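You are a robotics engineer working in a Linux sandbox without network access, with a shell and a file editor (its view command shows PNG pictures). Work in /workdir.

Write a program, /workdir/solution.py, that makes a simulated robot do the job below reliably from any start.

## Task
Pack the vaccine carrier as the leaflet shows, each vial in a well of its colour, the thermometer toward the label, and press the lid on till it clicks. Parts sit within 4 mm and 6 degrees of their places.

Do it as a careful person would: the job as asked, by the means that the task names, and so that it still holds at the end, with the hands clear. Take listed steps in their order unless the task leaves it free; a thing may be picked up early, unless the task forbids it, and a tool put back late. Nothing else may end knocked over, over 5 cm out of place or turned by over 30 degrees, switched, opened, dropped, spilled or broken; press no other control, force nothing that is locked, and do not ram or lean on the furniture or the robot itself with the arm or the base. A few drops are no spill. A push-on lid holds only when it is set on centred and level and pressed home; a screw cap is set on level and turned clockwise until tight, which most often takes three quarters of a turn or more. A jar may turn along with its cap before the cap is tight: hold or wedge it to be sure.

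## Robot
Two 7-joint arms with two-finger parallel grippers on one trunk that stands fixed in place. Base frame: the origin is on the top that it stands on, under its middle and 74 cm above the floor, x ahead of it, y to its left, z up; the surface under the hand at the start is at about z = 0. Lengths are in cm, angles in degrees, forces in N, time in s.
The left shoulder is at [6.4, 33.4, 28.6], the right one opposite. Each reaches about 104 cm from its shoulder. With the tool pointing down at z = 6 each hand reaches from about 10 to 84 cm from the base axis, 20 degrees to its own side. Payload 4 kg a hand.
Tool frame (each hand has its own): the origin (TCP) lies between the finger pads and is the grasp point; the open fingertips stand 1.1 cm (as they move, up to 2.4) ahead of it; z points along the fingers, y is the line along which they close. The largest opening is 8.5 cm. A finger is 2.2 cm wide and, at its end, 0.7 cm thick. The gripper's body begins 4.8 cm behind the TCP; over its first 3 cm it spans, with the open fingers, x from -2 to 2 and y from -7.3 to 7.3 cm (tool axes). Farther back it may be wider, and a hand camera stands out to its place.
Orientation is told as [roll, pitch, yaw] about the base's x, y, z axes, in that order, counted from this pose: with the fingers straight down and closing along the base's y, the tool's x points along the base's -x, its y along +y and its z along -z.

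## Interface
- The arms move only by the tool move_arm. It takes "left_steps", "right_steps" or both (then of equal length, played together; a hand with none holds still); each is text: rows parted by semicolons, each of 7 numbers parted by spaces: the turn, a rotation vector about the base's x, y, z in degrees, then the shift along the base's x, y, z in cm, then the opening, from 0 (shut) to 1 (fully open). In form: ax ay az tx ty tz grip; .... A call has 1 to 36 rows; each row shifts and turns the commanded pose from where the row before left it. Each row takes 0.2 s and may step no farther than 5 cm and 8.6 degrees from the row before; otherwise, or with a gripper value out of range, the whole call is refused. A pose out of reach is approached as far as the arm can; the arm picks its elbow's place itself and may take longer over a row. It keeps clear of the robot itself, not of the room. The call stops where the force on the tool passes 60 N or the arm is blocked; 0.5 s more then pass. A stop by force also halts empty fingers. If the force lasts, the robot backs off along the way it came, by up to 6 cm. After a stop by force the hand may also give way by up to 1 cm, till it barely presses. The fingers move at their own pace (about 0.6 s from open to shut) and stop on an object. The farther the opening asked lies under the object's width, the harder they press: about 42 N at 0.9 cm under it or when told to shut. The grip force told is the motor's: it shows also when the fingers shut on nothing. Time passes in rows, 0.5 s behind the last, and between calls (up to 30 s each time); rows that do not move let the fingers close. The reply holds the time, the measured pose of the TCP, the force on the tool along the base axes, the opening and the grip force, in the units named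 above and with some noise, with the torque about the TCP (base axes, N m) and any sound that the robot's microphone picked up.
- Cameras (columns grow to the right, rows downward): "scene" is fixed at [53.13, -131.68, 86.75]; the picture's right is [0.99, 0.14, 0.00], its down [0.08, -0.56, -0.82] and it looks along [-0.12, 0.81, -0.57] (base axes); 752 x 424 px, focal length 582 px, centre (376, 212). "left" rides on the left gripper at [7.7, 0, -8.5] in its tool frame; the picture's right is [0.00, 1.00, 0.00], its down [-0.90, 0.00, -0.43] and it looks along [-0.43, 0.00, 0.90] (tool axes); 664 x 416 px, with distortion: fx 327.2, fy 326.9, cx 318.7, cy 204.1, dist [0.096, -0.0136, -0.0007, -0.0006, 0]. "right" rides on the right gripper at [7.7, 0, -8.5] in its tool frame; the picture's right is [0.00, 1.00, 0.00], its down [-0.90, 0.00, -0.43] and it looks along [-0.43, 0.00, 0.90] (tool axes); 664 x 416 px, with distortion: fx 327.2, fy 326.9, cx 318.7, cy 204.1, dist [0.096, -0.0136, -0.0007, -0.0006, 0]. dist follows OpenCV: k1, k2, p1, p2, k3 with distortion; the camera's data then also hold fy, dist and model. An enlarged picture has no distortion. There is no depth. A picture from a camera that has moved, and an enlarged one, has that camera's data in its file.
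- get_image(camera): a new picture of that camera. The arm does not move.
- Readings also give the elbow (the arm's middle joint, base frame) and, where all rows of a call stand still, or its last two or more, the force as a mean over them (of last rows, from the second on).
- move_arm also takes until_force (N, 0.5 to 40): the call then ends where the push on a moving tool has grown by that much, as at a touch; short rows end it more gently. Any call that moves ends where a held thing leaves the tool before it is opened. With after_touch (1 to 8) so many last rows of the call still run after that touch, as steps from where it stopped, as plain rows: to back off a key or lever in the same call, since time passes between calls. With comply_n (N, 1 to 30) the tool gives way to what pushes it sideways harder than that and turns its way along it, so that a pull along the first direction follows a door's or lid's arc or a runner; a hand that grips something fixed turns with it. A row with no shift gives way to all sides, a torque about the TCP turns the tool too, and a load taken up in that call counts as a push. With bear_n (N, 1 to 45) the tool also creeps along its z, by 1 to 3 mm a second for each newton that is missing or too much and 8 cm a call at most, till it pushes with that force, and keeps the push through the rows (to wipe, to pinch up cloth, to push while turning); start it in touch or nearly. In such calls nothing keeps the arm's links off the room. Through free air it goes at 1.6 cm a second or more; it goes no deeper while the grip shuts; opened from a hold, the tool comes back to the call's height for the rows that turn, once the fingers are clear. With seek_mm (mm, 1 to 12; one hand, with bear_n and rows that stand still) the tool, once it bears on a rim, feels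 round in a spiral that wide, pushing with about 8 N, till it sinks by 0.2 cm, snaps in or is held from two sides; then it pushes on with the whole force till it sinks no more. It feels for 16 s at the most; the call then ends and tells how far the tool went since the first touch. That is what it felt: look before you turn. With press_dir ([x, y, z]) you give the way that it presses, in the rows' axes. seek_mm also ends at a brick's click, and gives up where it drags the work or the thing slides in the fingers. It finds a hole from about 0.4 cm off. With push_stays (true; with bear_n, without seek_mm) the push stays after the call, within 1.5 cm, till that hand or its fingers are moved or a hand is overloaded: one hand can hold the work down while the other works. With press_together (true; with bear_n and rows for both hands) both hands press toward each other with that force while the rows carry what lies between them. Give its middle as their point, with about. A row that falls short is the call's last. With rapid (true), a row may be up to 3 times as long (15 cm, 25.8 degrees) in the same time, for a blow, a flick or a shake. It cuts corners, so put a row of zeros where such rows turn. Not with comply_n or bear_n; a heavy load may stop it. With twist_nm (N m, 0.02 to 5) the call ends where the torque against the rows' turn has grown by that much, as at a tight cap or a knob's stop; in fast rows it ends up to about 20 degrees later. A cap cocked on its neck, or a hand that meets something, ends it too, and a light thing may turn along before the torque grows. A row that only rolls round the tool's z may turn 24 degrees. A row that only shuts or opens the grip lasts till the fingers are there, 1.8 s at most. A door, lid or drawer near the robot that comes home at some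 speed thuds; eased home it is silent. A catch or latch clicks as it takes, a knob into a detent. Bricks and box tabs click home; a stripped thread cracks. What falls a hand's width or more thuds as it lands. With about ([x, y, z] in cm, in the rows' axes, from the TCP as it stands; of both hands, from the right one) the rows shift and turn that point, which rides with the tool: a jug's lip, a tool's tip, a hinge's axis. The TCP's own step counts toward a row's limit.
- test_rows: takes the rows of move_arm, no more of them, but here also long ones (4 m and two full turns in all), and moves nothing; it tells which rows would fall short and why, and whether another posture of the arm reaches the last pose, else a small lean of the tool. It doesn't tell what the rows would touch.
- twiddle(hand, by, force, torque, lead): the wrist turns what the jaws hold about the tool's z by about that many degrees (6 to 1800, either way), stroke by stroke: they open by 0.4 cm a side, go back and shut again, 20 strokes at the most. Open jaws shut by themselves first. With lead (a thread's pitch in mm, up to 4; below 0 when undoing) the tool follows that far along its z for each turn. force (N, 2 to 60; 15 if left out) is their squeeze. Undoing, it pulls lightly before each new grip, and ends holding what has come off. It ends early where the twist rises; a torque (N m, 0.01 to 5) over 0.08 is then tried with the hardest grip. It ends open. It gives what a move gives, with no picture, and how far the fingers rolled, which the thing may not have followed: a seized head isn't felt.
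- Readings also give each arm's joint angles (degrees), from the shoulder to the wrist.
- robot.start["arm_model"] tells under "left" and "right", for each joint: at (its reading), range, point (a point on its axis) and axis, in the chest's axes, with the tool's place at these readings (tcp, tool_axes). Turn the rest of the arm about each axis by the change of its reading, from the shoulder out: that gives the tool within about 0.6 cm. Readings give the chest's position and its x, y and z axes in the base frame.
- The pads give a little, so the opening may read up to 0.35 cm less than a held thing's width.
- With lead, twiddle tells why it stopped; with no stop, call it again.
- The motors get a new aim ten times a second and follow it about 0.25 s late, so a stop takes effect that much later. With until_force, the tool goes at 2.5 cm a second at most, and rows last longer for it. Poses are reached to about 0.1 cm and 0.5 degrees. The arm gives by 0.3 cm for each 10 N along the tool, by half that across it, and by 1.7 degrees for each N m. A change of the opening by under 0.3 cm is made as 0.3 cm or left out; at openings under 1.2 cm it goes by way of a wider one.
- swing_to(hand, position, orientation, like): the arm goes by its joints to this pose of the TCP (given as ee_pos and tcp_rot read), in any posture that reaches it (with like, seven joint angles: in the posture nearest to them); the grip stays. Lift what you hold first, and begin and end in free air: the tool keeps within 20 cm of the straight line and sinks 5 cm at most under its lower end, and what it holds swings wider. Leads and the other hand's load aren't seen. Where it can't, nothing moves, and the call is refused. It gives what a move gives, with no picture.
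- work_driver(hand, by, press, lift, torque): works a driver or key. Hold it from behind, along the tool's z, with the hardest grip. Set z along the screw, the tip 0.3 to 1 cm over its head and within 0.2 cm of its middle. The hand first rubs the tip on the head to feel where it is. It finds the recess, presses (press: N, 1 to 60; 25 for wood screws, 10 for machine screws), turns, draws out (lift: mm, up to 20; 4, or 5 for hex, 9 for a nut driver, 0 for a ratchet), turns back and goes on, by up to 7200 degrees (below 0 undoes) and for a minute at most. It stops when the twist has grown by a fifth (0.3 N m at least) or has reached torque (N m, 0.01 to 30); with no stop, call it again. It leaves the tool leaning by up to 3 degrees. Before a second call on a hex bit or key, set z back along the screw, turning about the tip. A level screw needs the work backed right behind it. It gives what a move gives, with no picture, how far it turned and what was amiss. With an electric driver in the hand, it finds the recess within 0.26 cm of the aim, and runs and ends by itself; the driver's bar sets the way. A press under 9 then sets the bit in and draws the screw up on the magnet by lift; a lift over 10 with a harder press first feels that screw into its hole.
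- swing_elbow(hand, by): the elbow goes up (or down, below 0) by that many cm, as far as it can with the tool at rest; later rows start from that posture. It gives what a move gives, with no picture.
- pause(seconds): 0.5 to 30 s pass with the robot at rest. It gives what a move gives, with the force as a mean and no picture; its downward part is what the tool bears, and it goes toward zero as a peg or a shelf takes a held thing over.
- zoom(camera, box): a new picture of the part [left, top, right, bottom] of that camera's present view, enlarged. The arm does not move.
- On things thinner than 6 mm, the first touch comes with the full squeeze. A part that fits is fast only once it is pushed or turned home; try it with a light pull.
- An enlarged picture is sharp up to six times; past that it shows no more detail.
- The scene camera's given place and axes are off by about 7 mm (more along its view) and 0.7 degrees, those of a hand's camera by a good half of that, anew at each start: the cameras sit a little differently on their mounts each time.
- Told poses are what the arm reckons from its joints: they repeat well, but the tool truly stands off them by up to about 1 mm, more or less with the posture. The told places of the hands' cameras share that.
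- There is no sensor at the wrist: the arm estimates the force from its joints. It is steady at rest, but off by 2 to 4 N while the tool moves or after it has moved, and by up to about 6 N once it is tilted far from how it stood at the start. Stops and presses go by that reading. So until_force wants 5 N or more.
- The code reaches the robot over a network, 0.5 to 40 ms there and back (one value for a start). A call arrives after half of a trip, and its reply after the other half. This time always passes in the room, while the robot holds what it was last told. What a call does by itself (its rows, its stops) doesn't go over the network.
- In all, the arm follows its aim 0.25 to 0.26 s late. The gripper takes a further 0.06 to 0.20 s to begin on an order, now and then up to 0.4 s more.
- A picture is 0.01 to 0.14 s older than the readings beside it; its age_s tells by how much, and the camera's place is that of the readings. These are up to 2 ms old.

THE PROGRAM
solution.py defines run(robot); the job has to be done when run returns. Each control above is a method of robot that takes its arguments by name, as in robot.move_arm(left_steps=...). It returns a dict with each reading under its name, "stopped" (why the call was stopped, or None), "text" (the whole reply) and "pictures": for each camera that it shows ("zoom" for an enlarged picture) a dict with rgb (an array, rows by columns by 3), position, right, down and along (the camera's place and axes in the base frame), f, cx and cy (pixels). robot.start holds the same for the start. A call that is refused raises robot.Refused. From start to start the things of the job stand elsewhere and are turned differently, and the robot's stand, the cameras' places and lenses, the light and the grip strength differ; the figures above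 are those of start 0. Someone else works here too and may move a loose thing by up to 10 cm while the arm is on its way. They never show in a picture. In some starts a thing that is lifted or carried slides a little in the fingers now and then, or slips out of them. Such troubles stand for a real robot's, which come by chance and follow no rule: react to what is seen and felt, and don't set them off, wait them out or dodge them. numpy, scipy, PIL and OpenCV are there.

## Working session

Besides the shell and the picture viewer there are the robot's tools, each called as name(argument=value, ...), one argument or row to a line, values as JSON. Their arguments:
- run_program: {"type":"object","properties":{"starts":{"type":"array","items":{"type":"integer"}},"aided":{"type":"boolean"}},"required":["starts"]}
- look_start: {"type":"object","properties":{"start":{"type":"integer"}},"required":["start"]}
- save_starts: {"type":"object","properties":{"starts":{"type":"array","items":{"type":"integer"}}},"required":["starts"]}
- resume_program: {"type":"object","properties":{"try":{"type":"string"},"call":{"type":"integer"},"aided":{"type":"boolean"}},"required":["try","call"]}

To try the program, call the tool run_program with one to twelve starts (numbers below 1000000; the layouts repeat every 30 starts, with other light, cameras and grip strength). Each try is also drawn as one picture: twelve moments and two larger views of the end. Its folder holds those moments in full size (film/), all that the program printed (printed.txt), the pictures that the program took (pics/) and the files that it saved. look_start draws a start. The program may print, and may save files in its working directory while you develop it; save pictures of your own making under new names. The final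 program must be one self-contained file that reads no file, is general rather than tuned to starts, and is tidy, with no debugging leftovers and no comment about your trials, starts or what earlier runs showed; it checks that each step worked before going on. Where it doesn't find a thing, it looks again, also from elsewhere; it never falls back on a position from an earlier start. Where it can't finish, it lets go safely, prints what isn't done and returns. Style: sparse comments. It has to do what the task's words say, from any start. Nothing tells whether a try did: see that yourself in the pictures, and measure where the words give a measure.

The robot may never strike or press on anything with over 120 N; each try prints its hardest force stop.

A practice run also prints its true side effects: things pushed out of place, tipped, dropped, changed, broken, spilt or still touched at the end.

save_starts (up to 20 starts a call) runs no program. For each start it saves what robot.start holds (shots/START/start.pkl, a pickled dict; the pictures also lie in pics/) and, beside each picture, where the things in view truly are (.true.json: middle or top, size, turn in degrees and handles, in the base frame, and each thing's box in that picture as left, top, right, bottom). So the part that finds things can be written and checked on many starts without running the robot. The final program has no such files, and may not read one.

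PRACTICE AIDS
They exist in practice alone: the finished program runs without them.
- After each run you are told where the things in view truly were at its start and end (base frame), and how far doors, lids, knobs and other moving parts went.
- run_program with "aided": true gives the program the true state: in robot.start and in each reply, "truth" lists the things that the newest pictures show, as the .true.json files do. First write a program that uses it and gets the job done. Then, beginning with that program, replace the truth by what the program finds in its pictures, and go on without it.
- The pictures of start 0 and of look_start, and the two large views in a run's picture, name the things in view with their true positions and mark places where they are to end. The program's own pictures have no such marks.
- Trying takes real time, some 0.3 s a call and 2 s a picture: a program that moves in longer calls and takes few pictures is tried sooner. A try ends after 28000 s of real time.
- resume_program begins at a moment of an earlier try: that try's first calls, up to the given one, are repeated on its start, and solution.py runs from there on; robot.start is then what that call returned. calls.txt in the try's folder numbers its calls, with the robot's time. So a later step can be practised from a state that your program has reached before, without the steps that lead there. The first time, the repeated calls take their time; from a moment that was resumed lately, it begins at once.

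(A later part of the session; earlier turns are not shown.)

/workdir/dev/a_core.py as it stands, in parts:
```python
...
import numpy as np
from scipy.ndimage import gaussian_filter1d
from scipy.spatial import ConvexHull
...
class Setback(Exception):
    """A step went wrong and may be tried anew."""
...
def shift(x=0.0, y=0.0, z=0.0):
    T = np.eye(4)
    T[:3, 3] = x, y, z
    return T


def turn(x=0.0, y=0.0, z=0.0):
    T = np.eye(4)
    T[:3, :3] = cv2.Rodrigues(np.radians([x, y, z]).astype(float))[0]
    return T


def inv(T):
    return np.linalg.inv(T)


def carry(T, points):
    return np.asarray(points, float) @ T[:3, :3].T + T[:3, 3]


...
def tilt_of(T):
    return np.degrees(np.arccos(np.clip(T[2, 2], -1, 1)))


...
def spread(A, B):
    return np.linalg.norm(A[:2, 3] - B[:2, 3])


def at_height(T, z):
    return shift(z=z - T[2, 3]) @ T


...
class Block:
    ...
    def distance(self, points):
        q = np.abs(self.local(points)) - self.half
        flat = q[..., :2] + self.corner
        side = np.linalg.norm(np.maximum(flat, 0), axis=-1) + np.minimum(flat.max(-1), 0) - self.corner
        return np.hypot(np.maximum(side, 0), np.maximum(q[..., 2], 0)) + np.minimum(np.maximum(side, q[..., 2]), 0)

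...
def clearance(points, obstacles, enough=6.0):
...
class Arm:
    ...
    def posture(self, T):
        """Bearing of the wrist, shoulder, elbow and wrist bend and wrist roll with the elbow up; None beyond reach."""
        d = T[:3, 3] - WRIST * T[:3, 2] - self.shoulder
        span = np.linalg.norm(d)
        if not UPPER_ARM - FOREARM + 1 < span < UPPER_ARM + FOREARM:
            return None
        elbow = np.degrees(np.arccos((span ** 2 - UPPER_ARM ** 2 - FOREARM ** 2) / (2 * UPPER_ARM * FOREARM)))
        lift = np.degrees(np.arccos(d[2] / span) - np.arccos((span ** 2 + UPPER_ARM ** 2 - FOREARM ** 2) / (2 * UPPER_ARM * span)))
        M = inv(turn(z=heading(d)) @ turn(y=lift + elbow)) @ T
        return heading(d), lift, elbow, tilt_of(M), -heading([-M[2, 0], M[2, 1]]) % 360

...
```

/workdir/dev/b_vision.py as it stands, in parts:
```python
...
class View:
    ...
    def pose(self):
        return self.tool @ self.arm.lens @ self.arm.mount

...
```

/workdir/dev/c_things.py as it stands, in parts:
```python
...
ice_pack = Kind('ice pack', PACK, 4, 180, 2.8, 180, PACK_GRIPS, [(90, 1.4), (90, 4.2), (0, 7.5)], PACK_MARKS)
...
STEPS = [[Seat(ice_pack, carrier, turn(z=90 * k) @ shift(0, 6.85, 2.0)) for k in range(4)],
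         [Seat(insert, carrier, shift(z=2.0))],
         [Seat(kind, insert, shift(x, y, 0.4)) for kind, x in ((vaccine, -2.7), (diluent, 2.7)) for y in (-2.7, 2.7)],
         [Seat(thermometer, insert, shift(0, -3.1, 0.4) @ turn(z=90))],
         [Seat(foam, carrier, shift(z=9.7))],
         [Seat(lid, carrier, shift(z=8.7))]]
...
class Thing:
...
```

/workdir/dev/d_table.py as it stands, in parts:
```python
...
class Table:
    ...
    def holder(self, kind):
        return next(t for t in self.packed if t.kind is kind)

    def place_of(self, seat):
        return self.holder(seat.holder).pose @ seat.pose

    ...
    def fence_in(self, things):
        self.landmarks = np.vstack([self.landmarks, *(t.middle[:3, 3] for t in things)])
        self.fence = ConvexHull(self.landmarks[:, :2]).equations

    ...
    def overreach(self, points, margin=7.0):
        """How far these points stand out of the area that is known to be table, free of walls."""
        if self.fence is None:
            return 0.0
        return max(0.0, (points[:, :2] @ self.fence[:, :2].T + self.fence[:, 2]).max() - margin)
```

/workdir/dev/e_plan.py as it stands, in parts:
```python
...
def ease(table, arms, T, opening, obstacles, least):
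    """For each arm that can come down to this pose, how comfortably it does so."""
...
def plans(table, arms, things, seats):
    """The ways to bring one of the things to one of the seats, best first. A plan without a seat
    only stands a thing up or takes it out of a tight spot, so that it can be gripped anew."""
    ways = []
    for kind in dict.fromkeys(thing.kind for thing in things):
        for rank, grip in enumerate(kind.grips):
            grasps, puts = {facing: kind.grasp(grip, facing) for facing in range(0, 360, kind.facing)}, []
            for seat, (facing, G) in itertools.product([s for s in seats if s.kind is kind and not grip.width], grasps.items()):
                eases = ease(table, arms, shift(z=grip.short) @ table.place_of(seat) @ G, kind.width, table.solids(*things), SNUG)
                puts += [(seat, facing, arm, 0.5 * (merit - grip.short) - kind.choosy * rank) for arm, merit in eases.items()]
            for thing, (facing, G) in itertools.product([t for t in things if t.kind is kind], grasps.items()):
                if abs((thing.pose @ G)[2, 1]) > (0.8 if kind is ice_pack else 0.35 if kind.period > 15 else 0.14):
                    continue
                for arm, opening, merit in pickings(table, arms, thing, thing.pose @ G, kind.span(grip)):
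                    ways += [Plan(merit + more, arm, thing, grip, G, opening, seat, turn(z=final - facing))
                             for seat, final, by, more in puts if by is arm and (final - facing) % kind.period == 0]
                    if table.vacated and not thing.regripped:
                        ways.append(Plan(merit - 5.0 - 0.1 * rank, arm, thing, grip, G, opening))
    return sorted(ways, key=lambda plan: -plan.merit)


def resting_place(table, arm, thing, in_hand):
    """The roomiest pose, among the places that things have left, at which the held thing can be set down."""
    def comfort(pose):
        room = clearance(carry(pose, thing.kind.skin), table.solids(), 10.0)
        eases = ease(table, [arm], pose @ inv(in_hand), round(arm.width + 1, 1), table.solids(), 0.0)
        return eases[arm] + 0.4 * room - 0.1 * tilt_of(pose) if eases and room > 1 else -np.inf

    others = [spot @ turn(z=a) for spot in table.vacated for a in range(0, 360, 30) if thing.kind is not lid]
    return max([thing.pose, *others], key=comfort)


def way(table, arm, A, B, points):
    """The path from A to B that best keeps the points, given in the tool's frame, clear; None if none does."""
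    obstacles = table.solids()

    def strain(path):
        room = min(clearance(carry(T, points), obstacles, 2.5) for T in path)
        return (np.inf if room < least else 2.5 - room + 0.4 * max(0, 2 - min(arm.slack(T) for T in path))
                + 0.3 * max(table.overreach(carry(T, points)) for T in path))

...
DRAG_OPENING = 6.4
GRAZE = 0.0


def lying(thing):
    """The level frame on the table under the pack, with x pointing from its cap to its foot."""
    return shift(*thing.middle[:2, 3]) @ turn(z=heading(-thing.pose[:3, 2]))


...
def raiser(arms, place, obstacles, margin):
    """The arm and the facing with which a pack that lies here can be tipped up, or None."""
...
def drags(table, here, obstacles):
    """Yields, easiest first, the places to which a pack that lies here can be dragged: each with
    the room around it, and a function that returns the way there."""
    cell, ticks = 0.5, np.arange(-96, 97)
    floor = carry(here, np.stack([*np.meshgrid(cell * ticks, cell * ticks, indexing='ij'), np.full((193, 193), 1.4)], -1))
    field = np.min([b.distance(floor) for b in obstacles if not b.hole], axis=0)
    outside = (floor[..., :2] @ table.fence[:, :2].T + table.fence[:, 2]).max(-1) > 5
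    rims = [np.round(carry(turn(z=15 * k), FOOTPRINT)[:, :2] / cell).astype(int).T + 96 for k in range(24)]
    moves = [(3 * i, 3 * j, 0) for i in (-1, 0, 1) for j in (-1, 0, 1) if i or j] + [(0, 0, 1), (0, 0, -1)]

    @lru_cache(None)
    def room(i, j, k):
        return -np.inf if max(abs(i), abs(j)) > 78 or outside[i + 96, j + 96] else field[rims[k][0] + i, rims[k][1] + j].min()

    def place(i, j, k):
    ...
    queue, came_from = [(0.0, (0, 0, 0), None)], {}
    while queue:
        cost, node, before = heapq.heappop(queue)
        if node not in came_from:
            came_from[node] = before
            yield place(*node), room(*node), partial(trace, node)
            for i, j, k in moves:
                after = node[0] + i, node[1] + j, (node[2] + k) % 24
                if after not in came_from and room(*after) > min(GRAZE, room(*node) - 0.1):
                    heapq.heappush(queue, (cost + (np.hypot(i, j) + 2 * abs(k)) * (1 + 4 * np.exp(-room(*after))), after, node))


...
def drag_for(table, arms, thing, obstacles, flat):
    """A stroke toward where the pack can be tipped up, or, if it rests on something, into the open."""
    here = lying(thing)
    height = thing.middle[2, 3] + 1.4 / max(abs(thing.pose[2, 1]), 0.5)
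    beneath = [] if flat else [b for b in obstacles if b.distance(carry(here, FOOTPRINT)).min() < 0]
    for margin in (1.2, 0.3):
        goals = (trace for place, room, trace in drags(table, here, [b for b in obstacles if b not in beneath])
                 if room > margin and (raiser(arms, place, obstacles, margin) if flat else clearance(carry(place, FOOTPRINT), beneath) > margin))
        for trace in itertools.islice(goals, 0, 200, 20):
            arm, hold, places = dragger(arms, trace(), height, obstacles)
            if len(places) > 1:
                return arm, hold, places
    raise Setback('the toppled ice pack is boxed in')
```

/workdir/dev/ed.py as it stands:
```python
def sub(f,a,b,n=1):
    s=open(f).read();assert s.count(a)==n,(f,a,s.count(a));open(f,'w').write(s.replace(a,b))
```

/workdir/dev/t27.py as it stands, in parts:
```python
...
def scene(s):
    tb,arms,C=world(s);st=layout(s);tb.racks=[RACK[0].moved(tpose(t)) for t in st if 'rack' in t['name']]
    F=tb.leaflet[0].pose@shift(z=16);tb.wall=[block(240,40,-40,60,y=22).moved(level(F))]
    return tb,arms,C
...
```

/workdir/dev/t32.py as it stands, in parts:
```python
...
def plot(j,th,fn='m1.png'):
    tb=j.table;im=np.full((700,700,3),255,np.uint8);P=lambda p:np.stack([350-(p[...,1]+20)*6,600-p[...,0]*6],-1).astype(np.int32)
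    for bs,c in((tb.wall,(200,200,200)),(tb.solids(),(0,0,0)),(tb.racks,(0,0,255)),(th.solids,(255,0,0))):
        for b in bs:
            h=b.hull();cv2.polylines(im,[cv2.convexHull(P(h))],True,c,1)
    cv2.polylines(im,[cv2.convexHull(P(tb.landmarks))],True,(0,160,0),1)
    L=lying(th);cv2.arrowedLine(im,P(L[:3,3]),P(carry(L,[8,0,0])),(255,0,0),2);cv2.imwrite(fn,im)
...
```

View /workdir/dev/m1.png

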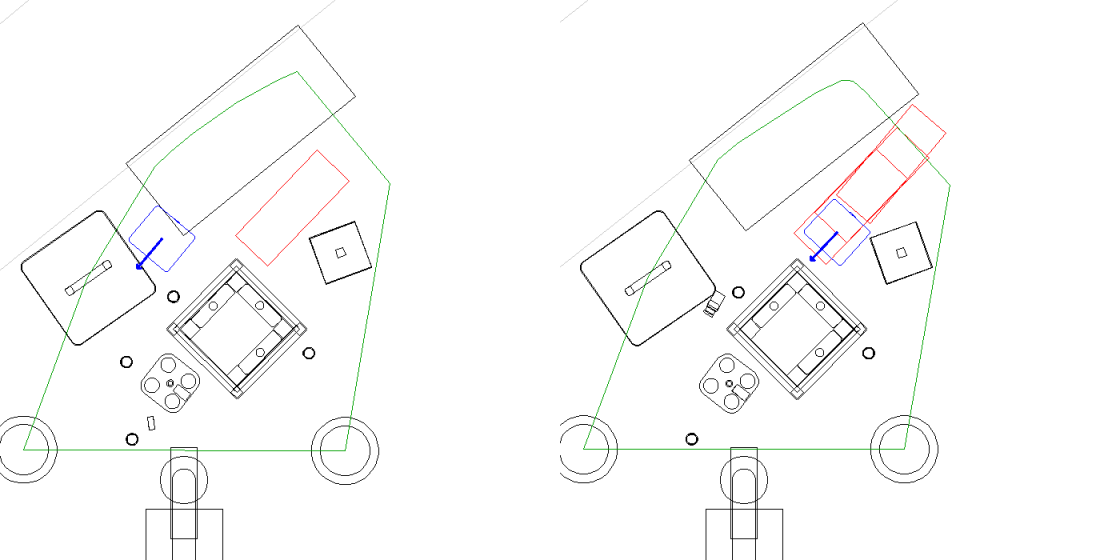

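```bash
cd /workdir/dev; python3 - <<'E'
from ed import sub
sub('e_plan.py',"""np.full((193, 193), 1.4)], -1))
    field = np.min([b.distance(floor) for b in obstacles if not b.hole], axis=0)
""","""np.ones((193, 193))], -1))
    free = np.min([b.distance(floor) for b in obstacles if not b.hole], axis=0) > 0
    field = cell * (distance_transform_edt(free) - distance_transform_edt(~free) + 0.5 - free)
""")
sub('e_plan.py',"room(*after) > min(GRAZE, room(*node) - 0.1)","room(*after) >= min(0, room(*node))")
sub('e_plan.py',"GRAZE = 0.0\n","")
sub('a_core.py',"import gaussian_filter1d","import distance_transform_edt, gaussian_filter1d")
sub('e_plan.py',"    raise Setback('the toppled ice pack is boxed in')","    return None")
s=open('e_plan.py').read()
i=s.index('def resting_place(');j=s.index('def way(')
s=s[:i]+'''def resting_place(table, arm, thing, in_hand, shunned=()):
    """The roomiest pose on the table, away from the shunned things, at which the held thing can be set down."""
    solids = table.solids() + table.racks + table.wall

    def roominess(pose):
        skin = carry(pose, thing.kind.skin)
        room = clearance(skin, solids, 10.0)
        away = sum(min(spread(pose, other.middle), 35) for other in shunned)
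        return 0.4 * room + 0.3 * away - 0.1 * tilt_of(pose) if room > 1 and not table.overreach(skin, 8.0) else -np.inf

    def comfort(pose):
        eases = ease(table, [arm], pose @ inv(in_hand), round(arm.width + 1, 1), solids, 0.0)
        return eases.get(arm, -np.inf) + roominess(pose)

    grid = (table.holder(carrier).pose @ shift(x, y) for x, y in itertools.product(range(-48, 49, 3), repeat=2))
    spots = [spot for spot in grid if not table.overreach(spot[None, :3, 3], 0.0) and clearance(spot[None, :3, 3], solids) > 2]
    spots = sorted(spots, key=lambda spot: -roominess(spot))[:40:2]
    return max([thing.pose, *(spot @ turn(z=a) for spot in spots for a in range(0, 360, 30))], key=comfort)


'''+s[j:]
s=s.replace("if table.vacated and not thing.regripped:","if not thing.regripped:")
open('e_plan.py','w').write(s)
E
cat > t45.py <<'E'
from t27 import *
from t32 import plot
def solve_it(tb,arms,th):
    r='';tb.fence_in([th]);tb.loose.append(th)
    for k in range(10):
        obs=tb.solids(th)+tb.racks+tb.wall
        x=raiser(arms,lying(th),obs,0)
        if x: return r+'UP'+x[0].side[0]
        x=drag_for(tb,arms,th,obs,True)
        if x:
            arm,G,arc=x;r+=f'{arm.side[0]}{len(arc)},';th.pose=arc[-1]@inv(lying(th))@th.pose;continue
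        for t in sorted((t for t in tb.loose if t is not th and not t.regripped),key=lambda t:clearance(carry(th.pose,ice_pack.skin),t.solids,30)):
            W=plans(tb,arms,[t],[])
            if W: break
        else: return r+'STUCK'
        p=W[0];tb.loose.remove(t);p.arm.width=t.kind.width;old=t.pose;t.pose=resting_place(tb,p.arm,t,inv(p.grasp),[th]);t.regripped=True;tb.loose.append(t);r+=f'[{t.kind.name[:4]} {spread(old,t.pose):.0f}]'
    return r+'OUT'
for s in map(int,sys.argv[1:]):
    rng=np.random.default_rng(s);out=[];t0=time.time()
    tb,arms,C=scene(s)
    for p in [t for t in tb.loose if t.kind is ice_pack and t.pose[2,3]<.2 and t.pose[1,3]>-36]:
      for side in(1,-1):
        tb,arms,C=scene(s);tb.loose=[t for t in tb.loose if t.kind is not ice_pack];tb.packed+=[Thing(ice_pack,tb.place_of(x)) for x in STEPS[0][:3]]
        for n in range(200):
            P=at_height(p.pose,0)@turn(z=rng.normal(0,10))@shift(rng.normal(0,1.5),side*rng.uniform(1,6),1.4)@turn(x=-90*side)@inv(ice_pack.middle)
            if clearance(carry(P,ice_pack.skin),tb.solids()+tb.racks,0)>-.2: break
        else: continue
        th=Thing(ice_pack,P);print(s,p.pose[:2,3].round(),side,solve_it(tb,arms,th),f'{time.time()-t0:.0f}s',flush=True);plot(types.SimpleNamespace(table=tb),th,f'/tmp/p{s}_{side}.png')
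E
(python3 t45.py 5 8 9 18 > a.txt 2>&1 & python3 t45.py 19 22 24 27 29 > b.txt 2>&1; wait); cat a.txt b.txt
```

```text
5 [48.  2.] 1 [dilu 29][lid 0][vial 22][dilu 61][foam 8][ther 6][vacc 10][vacc 0]STUCK 16s
5 [48.  2.] -1 [lid 0][dilu 29][vial 8][dilu 61][foam 8][vacc 8][vacc 4][ther 63]STUCK 33s
8 [55. -0.] 1 [vacc 44][dilu 39][dilu 43]r16,UPr 15s
8 [55. -0.] -1 [dilu 57][vacc 45][dilu 43]r11,UPr 32s
9 [50. -1.] 1 [vacc 40][lid 0][vacc 20][vial 6][foam 8][dilu 4][dilu 24][ther 5]STUCK 36s
9 [50. -1.] -1 [lid 0][vacc 40][vacc 20][foam 8][vial 6][dilu 4][dilu 24][ther 5]STUCK 73s
18 [ 56. -13.] 1 [vacc 45][dilu 61]r12,UPr 10s
18 [ 56. -13.] -1 r6,UPr 10s
19 [60.  4.] -1 [lid 0][vacc 23][vial 3][vacc 68][dilu 17][dilu 9][ther 3][foam 5]STUCK 17s
22 [49.  0.] -1 [lid 0][vacc 51][dilu 21][foam 7][vial 3][ther 9][vacc 23][dilu 19]STUCK 18s
24 [58.  4.] 1 [lid 0][dilu 43][ther 13][vacc 0][foam 5][vial 4][vacc 48][dilu 0]STUCK 22s
24 [58.  4.] -1 [lid 0][dilu 43][ther 14][vial 4][vacc 4][vacc 48][dilu 5][foam 5]STUCK 44s
27 [ 17. -16.] 1 l14,UPl 1s
27 [ 17. -16.] -1 l5,UPl 2s
```

```bash
cd /workdir/dev; wc -l a_core.py b_vision.py c_things.py d_table.py e_plan.py f_job.py z_dev.py; cat a_core.py
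```

```text
  369 a_core.py
  286 b_vision.py
  133 c_things.py
  209 d_table.py
  243 e_plan.py
  468 f_job.py
   63 z_dev.py
 1771 total
"""Packs the vaccine carrier as its leaflet shows: four ice packs, the insert, four vials, the
thermometer, the foam pad and the lid. Lengths are in cm, angles in degrees, poses 4x4 matrices."""
import heapq
import itertools
from contextlib import suppress
from dataclasses import dataclass, replace
from functools import lru_cache, partial

import cv2
import numpy as np
from scipy.ndimage import distance_transform_edt, gaussian_filter1d
from scipy.spatial import ConvexHull
from scipy.spatial.transform import Rotation


class Setback(Exception):
    """A step went wrong and may be tried anew."""


# ---------------------------------------------------------------- poses

def shift(x=0.0, y=0.0, z=0.0):
    T = np.eye(4)
    T[:3, 3] = x, y, z
    return T


def turn(x=0.0, y=0.0, z=0.0):
    T = np.eye(4)
    T[:3, :3] = cv2.Rodrigues(np.radians([x, y, z]).astype(float))[0]
    return T


def inv(T):
    return np.linalg.inv(T)


def carry(T, points):
    return np.asarray(points, float) @ T[:3, :3].T + T[:3, 3]


def unit(v):
    return v / np.maximum(np.linalg.norm(v, axis=-1, keepdims=True), 1e-9)


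def wrap(angle, period=360.0):
    return (angle + period / 2) % period - period / 2


def heading(v):
    return np.degrees(np.arctan2(v[1], v[0]))


def rotvec(T):
    return Rotation.from_matrix(T[:3, :3]).as_rotvec(degrees=True)


def tilt_of(T):
    return np.degrees(np.arccos(np.clip(T[2, 2], -1, 1)))


def apart(A, B):
    return np.linalg.norm(A[:3, 3] - B[:3, 3]), np.linalg.norm(rotvec(A @ inv(B)))


def spread(A, B):
    return np.linalg.norm(A[:2, 3] - B[:2, 3])


def at_height(T, z):
    return shift(z=z - T[2, 3]) @ T


def level(T):
    return shift(*T[:3, 3]) @ turn(z=heading(T[:3, 0]))


DOWN = np.diag([-1.0, 1.0, -1.0, 1.0])


def tool(yaw, lean=0.0):
    """Fingers down; a positive lean tips the wrist away from the camera's side."""
    return turn(z=yaw) @ turn(y=lean) @ DOWN


def yaw_of(T):
    return heading(T[:3, 1]) - 90


# ---------------------------------------------------------------- solids

@dataclass(eq=False)
class Block:
    """A box with its upright edges rounded by `corner` and the others by `edge`. A hole is no
    solid: it is the patch that interrupts its colour."""
    pose: np.ndarray
    half: tuple
    corner: float = 0.0
    edge: float = 0.0
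    colour: str = None
    hole: bool = False

    def moved(self, T):
        return replace(self, pose=T @ self.pose)

    def local(self, points):
        return (points - self.pose[:3, 3]) @ self.pose[:3, :3]

    def distance(self, points):
        q = np.abs(self.local(points)) - self.half
        flat = q[..., :2] + self.corner
        side = np.linalg.norm(np.maximum(flat, 0), axis=-1) + np.minimum(flat.max(-1), 0) - self.corner
        return np.hypot(np.maximum(side, 0), np.maximum(q[..., 2], 0)) + np.minimum(np.maximum(side, q[..., 2]), 0)

    def hull(self):
        around, up = np.meshgrid(np.radians(np.arange(5, 360, 10)), np.radians([-89, -65, -45, -25, -1, 1, 25, 45, 65, 89]))
        flat = np.stack([np.cos(around), np.sin(around), 0 * up], -1).reshape(-1, 3)
        up = up.reshape(-1, 1)
        core = np.subtract(self.half, [self.corner, self.corner, self.edge]) * np.sign(flat + up * [0, 0, 1])
        return carry(self.pose, core + flat * (self.corner - self.edge * (1 - np.cos(up))) + self.edge * np.sin(up) * [0, 0, 1])

    def skin(self, gap=1.5):
        axes = [np.linspace(-h, h, int(2 * h / gap) + 2) for h in self.half]
        points = np.array(list(itertools.product(*axes)))
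        points = points[(np.abs(points) >= np.array(self.half) - 1e-6).any(1)]
        core = np.array(self.half[:2]) - self.corner
        inner = np.clip(points[:, :2], -core, core)
        out = points[:, :2] - inner
        points[:, :2] = inner + unit(out) * np.minimum(np.linalg.norm(out, axis=1), self.corner)[:, None]
        return carry(self.pose, points)


def block(length, width, low, high, x=0.0, y=0.0, **style):
    return Block(shift(x, y, (low + high) / 2), (length / 2, width / 2, (high - low) / 2), **style)


def cylinder(radius, low, high, x=0.0, y=0.0, **style):
    return block(2 * radius, 2 * radius, low, high, x, y, corner=radius, **style)


def placed(blocks, T):
    return [b.moved(T) for b in blocks]


def clearance(points, obstacles, enough=6.0):
    low, high, room = points.min(0), points.max(0), enough
    for b in obstacles:
        reach = np.abs(b.pose[:3, :3]) @ b.half + room
        if not b.hole and (b.pose[:3, 3] + reach > low).all() and (b.pose[:3, 3] - reach < high).all():
            room = min(room, b.distance(points).min())
            if room < -0.5:
                break
    return room


def hits(blocks, eye, rays):
    """For each block and ray, how far from the eye the ray enters the block (inf if it misses)."""
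    poses = np.array([b.pose for b in blocks])
    half, corner = np.array([b.half for b in blocks])[:, None], np.array([[b.corner] for b in blocks])
    p, d = (eye - poses[:, None, :3, 3]) @ poses[:, :3, :3], rays @ poses[:, :3, :3] + 1e-9
    a, b = (-half - p) / d, (half - p) / d
    enter, leave = np.minimum(a, b).max(2), np.maximum(a, b).min(2)
    p, d, core = p[..., :2], d[..., :2], half[..., :2] - corner[..., None]
    at = p + enter[..., None] * d
    rounded, q = (np.abs(at) > core).all(2) & (corner > 0), p - np.sign(at) * core
    pace, nearest = (d * d).sum(2), -(q * d).sum(2)
    root = np.sqrt(np.maximum(nearest ** 2 - pace * ((q * q).sum(2) - corner ** 2), 0))
    enter = np.where(rounded, np.maximum(enter, (nearest - root) / pace), enter)
    leave = np.where(rounded, np.minimum(leave, (nearest + root) / pace), leave)
    return np.where((enter < leave) & (leave > 0), enter, np.inf)


# ---------------------------------------------------------------- the robot

FULL_OPENING = 8.5
UPPER_ARM, FOREARM, WRIST = 42.08, 31.43, 30.95
MAST = [cylinder(5.0, 0, 7.5), block(19, 5.4, 7.5, 11, x=-2.7),
        cylinder(2.4, 0, 66).moved(shift(z=10) @ turn(y=-15)), block(14, 16, 76, 94, x=-13)]
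HAND_BODY = np.vstack([b.skin(2.0) for b in (
    cylinder(3.8, -14, -6.5), cylinder(4.8, -36, -14), block(4, 3.6, -11.5, -7.2, x=8.4),
    block(5, 9, -19, -15, x=6.5), block(3, 4, -14, -8, x=-4.6))])


def tip_depth(opening):
    """How far the fingertips stand ahead of the TCP."""
    return 1.1 + np.sqrt(5.75 ** 2 - (opening / 2 - 0.565) ** 2) - 4.4


def finger_outline(opening):
    """Rows of half width, distance from the middle and depth along the back of a finger."""
    tip, pad = tip_depth(opening), opening / 2
    return np.array([[1.1, pad, tip], [1.1, pad + 0.7, tip], [1.1, pad + 0.8, tip - 1.8], [1.3, pad + 1.6, tip - 3.7],
                     [1.3, pad + 3.0, tip - 4.6], [0.9, 6.1 + 0.14 * opening, -6.5], [0.9, 6.1 + 0.14 * opening, -8.5]])


def finger_hulls(opening):
    """Convex pieces that cover the fingers as the hand's camera sees them."""
    tip, pad = tip_depth(opening), opening / 2
    outline = finger_outline(opening)
    pieces = [outline[:4], [*outline[3:6] + [0.5, 0, 0], [1.95, pad, tip - 3.9], [1.95, 0.8, -6.5]]]
    pieces[0] = [*pieces[0], [1.1, pad, tip - 3.9]]
    return [np.vstack([np.multiply(piece, [sx, sy, 1]) for sx in (1, -1)]) for piece in pieces for sy in (1, -1)]


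@lru_cache
def hand_points(opening):
    outline = finger_outline(opening)
    t = np.linspace(0, len(outline) - 1, 3 * len(outline) - 2)
    back = np.column_stack([np.interp(t, np.arange(len(outline)), c) for c in outline.T])
    link = np.linspace([1.95, opening / 2 + 1.2, tip_depth(opening) - 4.0], [1.95, 2.0, -7.7], 4)
    quarter = np.vstack([back, link, back * [0, 1, 1]])
    return np.vstack([quarter * [sx, sy, 1] for sx in (1, -1) for sy in (1, -1)] + [HAND_BODY])


def camera_pose(picture):
    T = shift(*picture['position'])
    T[:3, :3] = Rotation.from_matrix(np.transpose([picture[k] for k in ('right', 'down', 'along')])).as_matrix()
    return T


def straight(A, B, step=4.5, twist=8.0):
    gap, angle = apart(A, B)
    count = max(1, int(np.ceil(max(gap / step, angle / twist))))
    w, path = rotvec(B @ inv(A)), []
    for t in np.linspace(0, 1, count + 1)[1:]:
        T = turn(*(w * t)) @ A
        T[:3, 3] = A[:3, 3] + t * (B[:3, 3] - A[:3, 3])
        path.append(T)
    return path


class Arm:
    def __init__(self, robot, side):
        self.robot, self.side = robot, side
        self.sign = 1 if side == 'right' else -1
        self.shoulder = np.add(robot.start['chest position'], robot.start['arm_model'][side]['point'][1])
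        x, y, z = self.shoulder
        self.base = [cylinder(5.2, 0, z - 8, x, y), cylinder(7.0, z - 8, z + 42, x, y)]
        self.opening = FULL_OPENING
        self.mount, self.calibrated, self.table_colour = np.eye(4), False, None
        self.heard, self.dropped, self.failed_grasps = '', False, []
        self.note(robot.start)
        self.lens = inv(self.pose) @ camera_pose(robot.start['pictures'][side])

    def note(self, reply):
        key = self.side + '_'
        self.pose = shift(*reply[key + 'ee_pos']) @ DOWN
        self.pose[:3, :3] = Rotation.from_euler('xyz', reply[key + 'tcp_rot'], degrees=True).as_matrix() @ DOWN[:3, :3]
        self.joints = np.array(reply[key + 'joint angles'])
        self.force = np.array(reply[key + 'contact_force'])
        self.width, self.squeeze = reply[key + 'grip_width'], reply[key + 'grasp_force']
        self.heard += reply['text']
        self.elbows = getattr(self, 'elbows', []) + [reply[key + 'elbow']]  #D
        self.dropped |= 'left the tool' in (reply['stopped'] or '')
        return reply['stopped']

    def posture(self, T):
        """Bearing of the wrist, shoulder, elbow and wrist bend and wrist roll with the elbow up; None beyond reach."""
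        d = T[:3, 3] - WRIST * T[:3, 2] - self.shoulder
        span = np.linalg.norm(d)
        if not UPPER_ARM - FOREARM + 1 < span < UPPER_ARM + FOREARM:
            return None
        elbow = np.degrees(np.arccos((span ** 2 - UPPER_ARM ** 2 - FOREARM ** 2) / (2 * UPPER_ARM * FOREARM)))
        lift = np.degrees(np.arccos(d[2] / span) - np.arccos((span ** 2 + UPPER_ARM ** 2 - FOREARM ** 2) / (2 * UPPER_ARM * span)))
        M = inv(turn(z=heading(d)) @ turn(y=lift + elbow)) @ T
        return heading(d), lift, elbow, tilt_of(M), -heading([-M[2, 0], M[2, 1]]) % 360

    def slack(self, T):
        """Degrees by which the tightest joint stays clear of its stop."""
        posture = self.posture(T)
        if posture is None:
            return -90.0
        _, _, elbow, bend, roll = posture
        return min(145 - elbow, elbow - 12, 117 - bend, bend - 10, 162 - abs(roll - 180))

    def route(self, A, B, turning=None):
        """Poses from A to B that keep the wrist within its range and away from the shoulder.
        `turning` confines the hand's turn to that stretch of the way."""
        ends = []
        for T in (A, B):
            d = T[:3, 3] - WRIST * T[:3, 2] - self.shoulder
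            bearing, posture = heading(d), self.posture(T)
            roll = posture[4] if posture else (yaw_of(T) - bearing) % 360
            if T is self.pose:
                roll += 360 * round((180 + self.sign * self.joints[6] - roll) / 360)
            yaw = bearing + roll + wrap(yaw_of(T) - bearing - roll)
            ends.append((d, bearing, yaw, rotvec(turn(z=-yaw) @ T @ DOWN)))
        (d0, a0, yaw0, w0), (d1, a1, yaw1, w1) = ends
        r0, r1 = np.hypot(*d0[:2]), np.hypot(*d1[:2])

        def along(t):
            if abs(a1 - a0) > 80:
                bearing, radius = a0 + t * (a1 - a0), r0 + t * (r1 - r0)
            else:
                d = d0 + t * (d1 - d0)
                bearing, radius = heading(d), max(np.hypot(*d[:2]), min(r0, r1))
            s = np.interp(t, turning, (0, 1)) if turning else t
            yaw = yaw0 + s * (yaw1 - yaw0) if turning else bearing + (yaw0 - a0) * (1 - s) + (yaw1 - a1) * s
            T = turn(z=yaw) @ turn(*(w0 + s * (w1 - w0))) @ DOWN
            T[:3, 3] = self.shoulder + radius * turn(z=bearing)[:3, 0] + WRIST * T[:3, 2]
            T[2, 3] = A[2, 3] + t * (B[2, 3] - A[2, 3])
            return T

        t = np.linspace(0, 1, 25)
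        coarse = [along(x) for x in t]
        cost = np.cumsum([0] + [max(*np.divide(apart(P, Q), (4.0, 7.5)), 1e-6) for P, Q in zip(coarse, coarse[1:])])
        return [along(x) for x in np.interp(np.linspace(0, cost[-1], int(cost[-1]) + 2)[1:], cost, t)]

    def rows(self, path, start):
        steps = ([*rotvec(B @ inv(A)), *(B[:3, 3] - A[:3, 3]), self.opening / FULL_OPENING]
                 for A, B in zip([start] + path, path))
        return {self.side + '_steps': '; '.join(' '.join(f'{x:.4f}' for x in row) for row in steps)}

    def play(self, path, start, **guards):
        """Plays the poses in one call and returns why the arm was stopped, if it was."""
        return self.note(self.robot.move_arm(**self.rows(path, start), **guards))

    def follow(self, path, **guards):
        for first in range(0, len(path), 30):
            part = path[first:first + 30]
            part = straight(self.pose, part[0], 4.8, 8.4) + part[1:]
            stopped = self.play(part[:36], self.pose, **guards)
            if stopped:
                return stopped
            gap, angle = apart(self.pose, part[-1])
            if gap > 1.5 or angle > 5:
                log('   short', gap, angle, self.pose[:3, 3], part[-1][:3, 3], self.joints.round(), np.round(self.posture(part[-1]) or 0))  #D
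                return 'fell short'
        return None

    def line(self, T, step=4.0, **guards):
        return self.follow(straight(self.pose, T, step), **guards)

    def settle(self, T, gap=0.04, angle=0.3):
        for _ in range(3):
            off = apart(self.pose, T)
            if off[0] < gap and off[1] < angle:
                break
            stopped = self.line(T)
            if stopped:
                return stopped
        return None

    def set_fingers(self, opening):
        self.opening = float(np.clip(opening, 0, FULL_OPENING))
        stopped = self.follow([self.pose] * 2)
        self.dropped = False
        return stopped

    def swing(self, T):
        """Goes by the joints to a pose whose tool lies in the arm's plane, and ends with the elbow up."""
        bearing, lift, elbow, bend, roll = self.posture(T)
        like = np.array([self.sign * bearing, lift, 0, elbow, 0, bend, self.sign * (roll - 180)])
        angles = Rotation.from_matrix((T @ DOWN)[:3, :3]).as_euler('xyz', degrees=True)
        return self.note(self.robot.swing_to(hand=self.side, position=T[:3, 3].tolist(),
                                             orientation=angles.tolist(), like=like.tolist()))

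    def polar(self, bearing, radius, height, roll=180.0, outward=0.0):
        """The pose with the wrist at this bearing and radius and the fingers tipped outward."""
        T = turn(z=bearing) @ turn(y=-outward) @ tool(roll)
        return shift(*(self.shoulder * [1, 1, 0] + radius * turn(z=bearing)[:3, 0] + [0, 0, height + WRIST] + WRIST * T[:3, 2])) @ T

    def look(self):
        return View(self.robot.get_image(camera=self.side)['pictures'][self.side], self)

    def reaches(self, path):
        with suppress(self.robot.Refused):
            return 'every row is in reach' in self.robot.test_rows(**self.rows(path, self.pose))['text']
        return False
```

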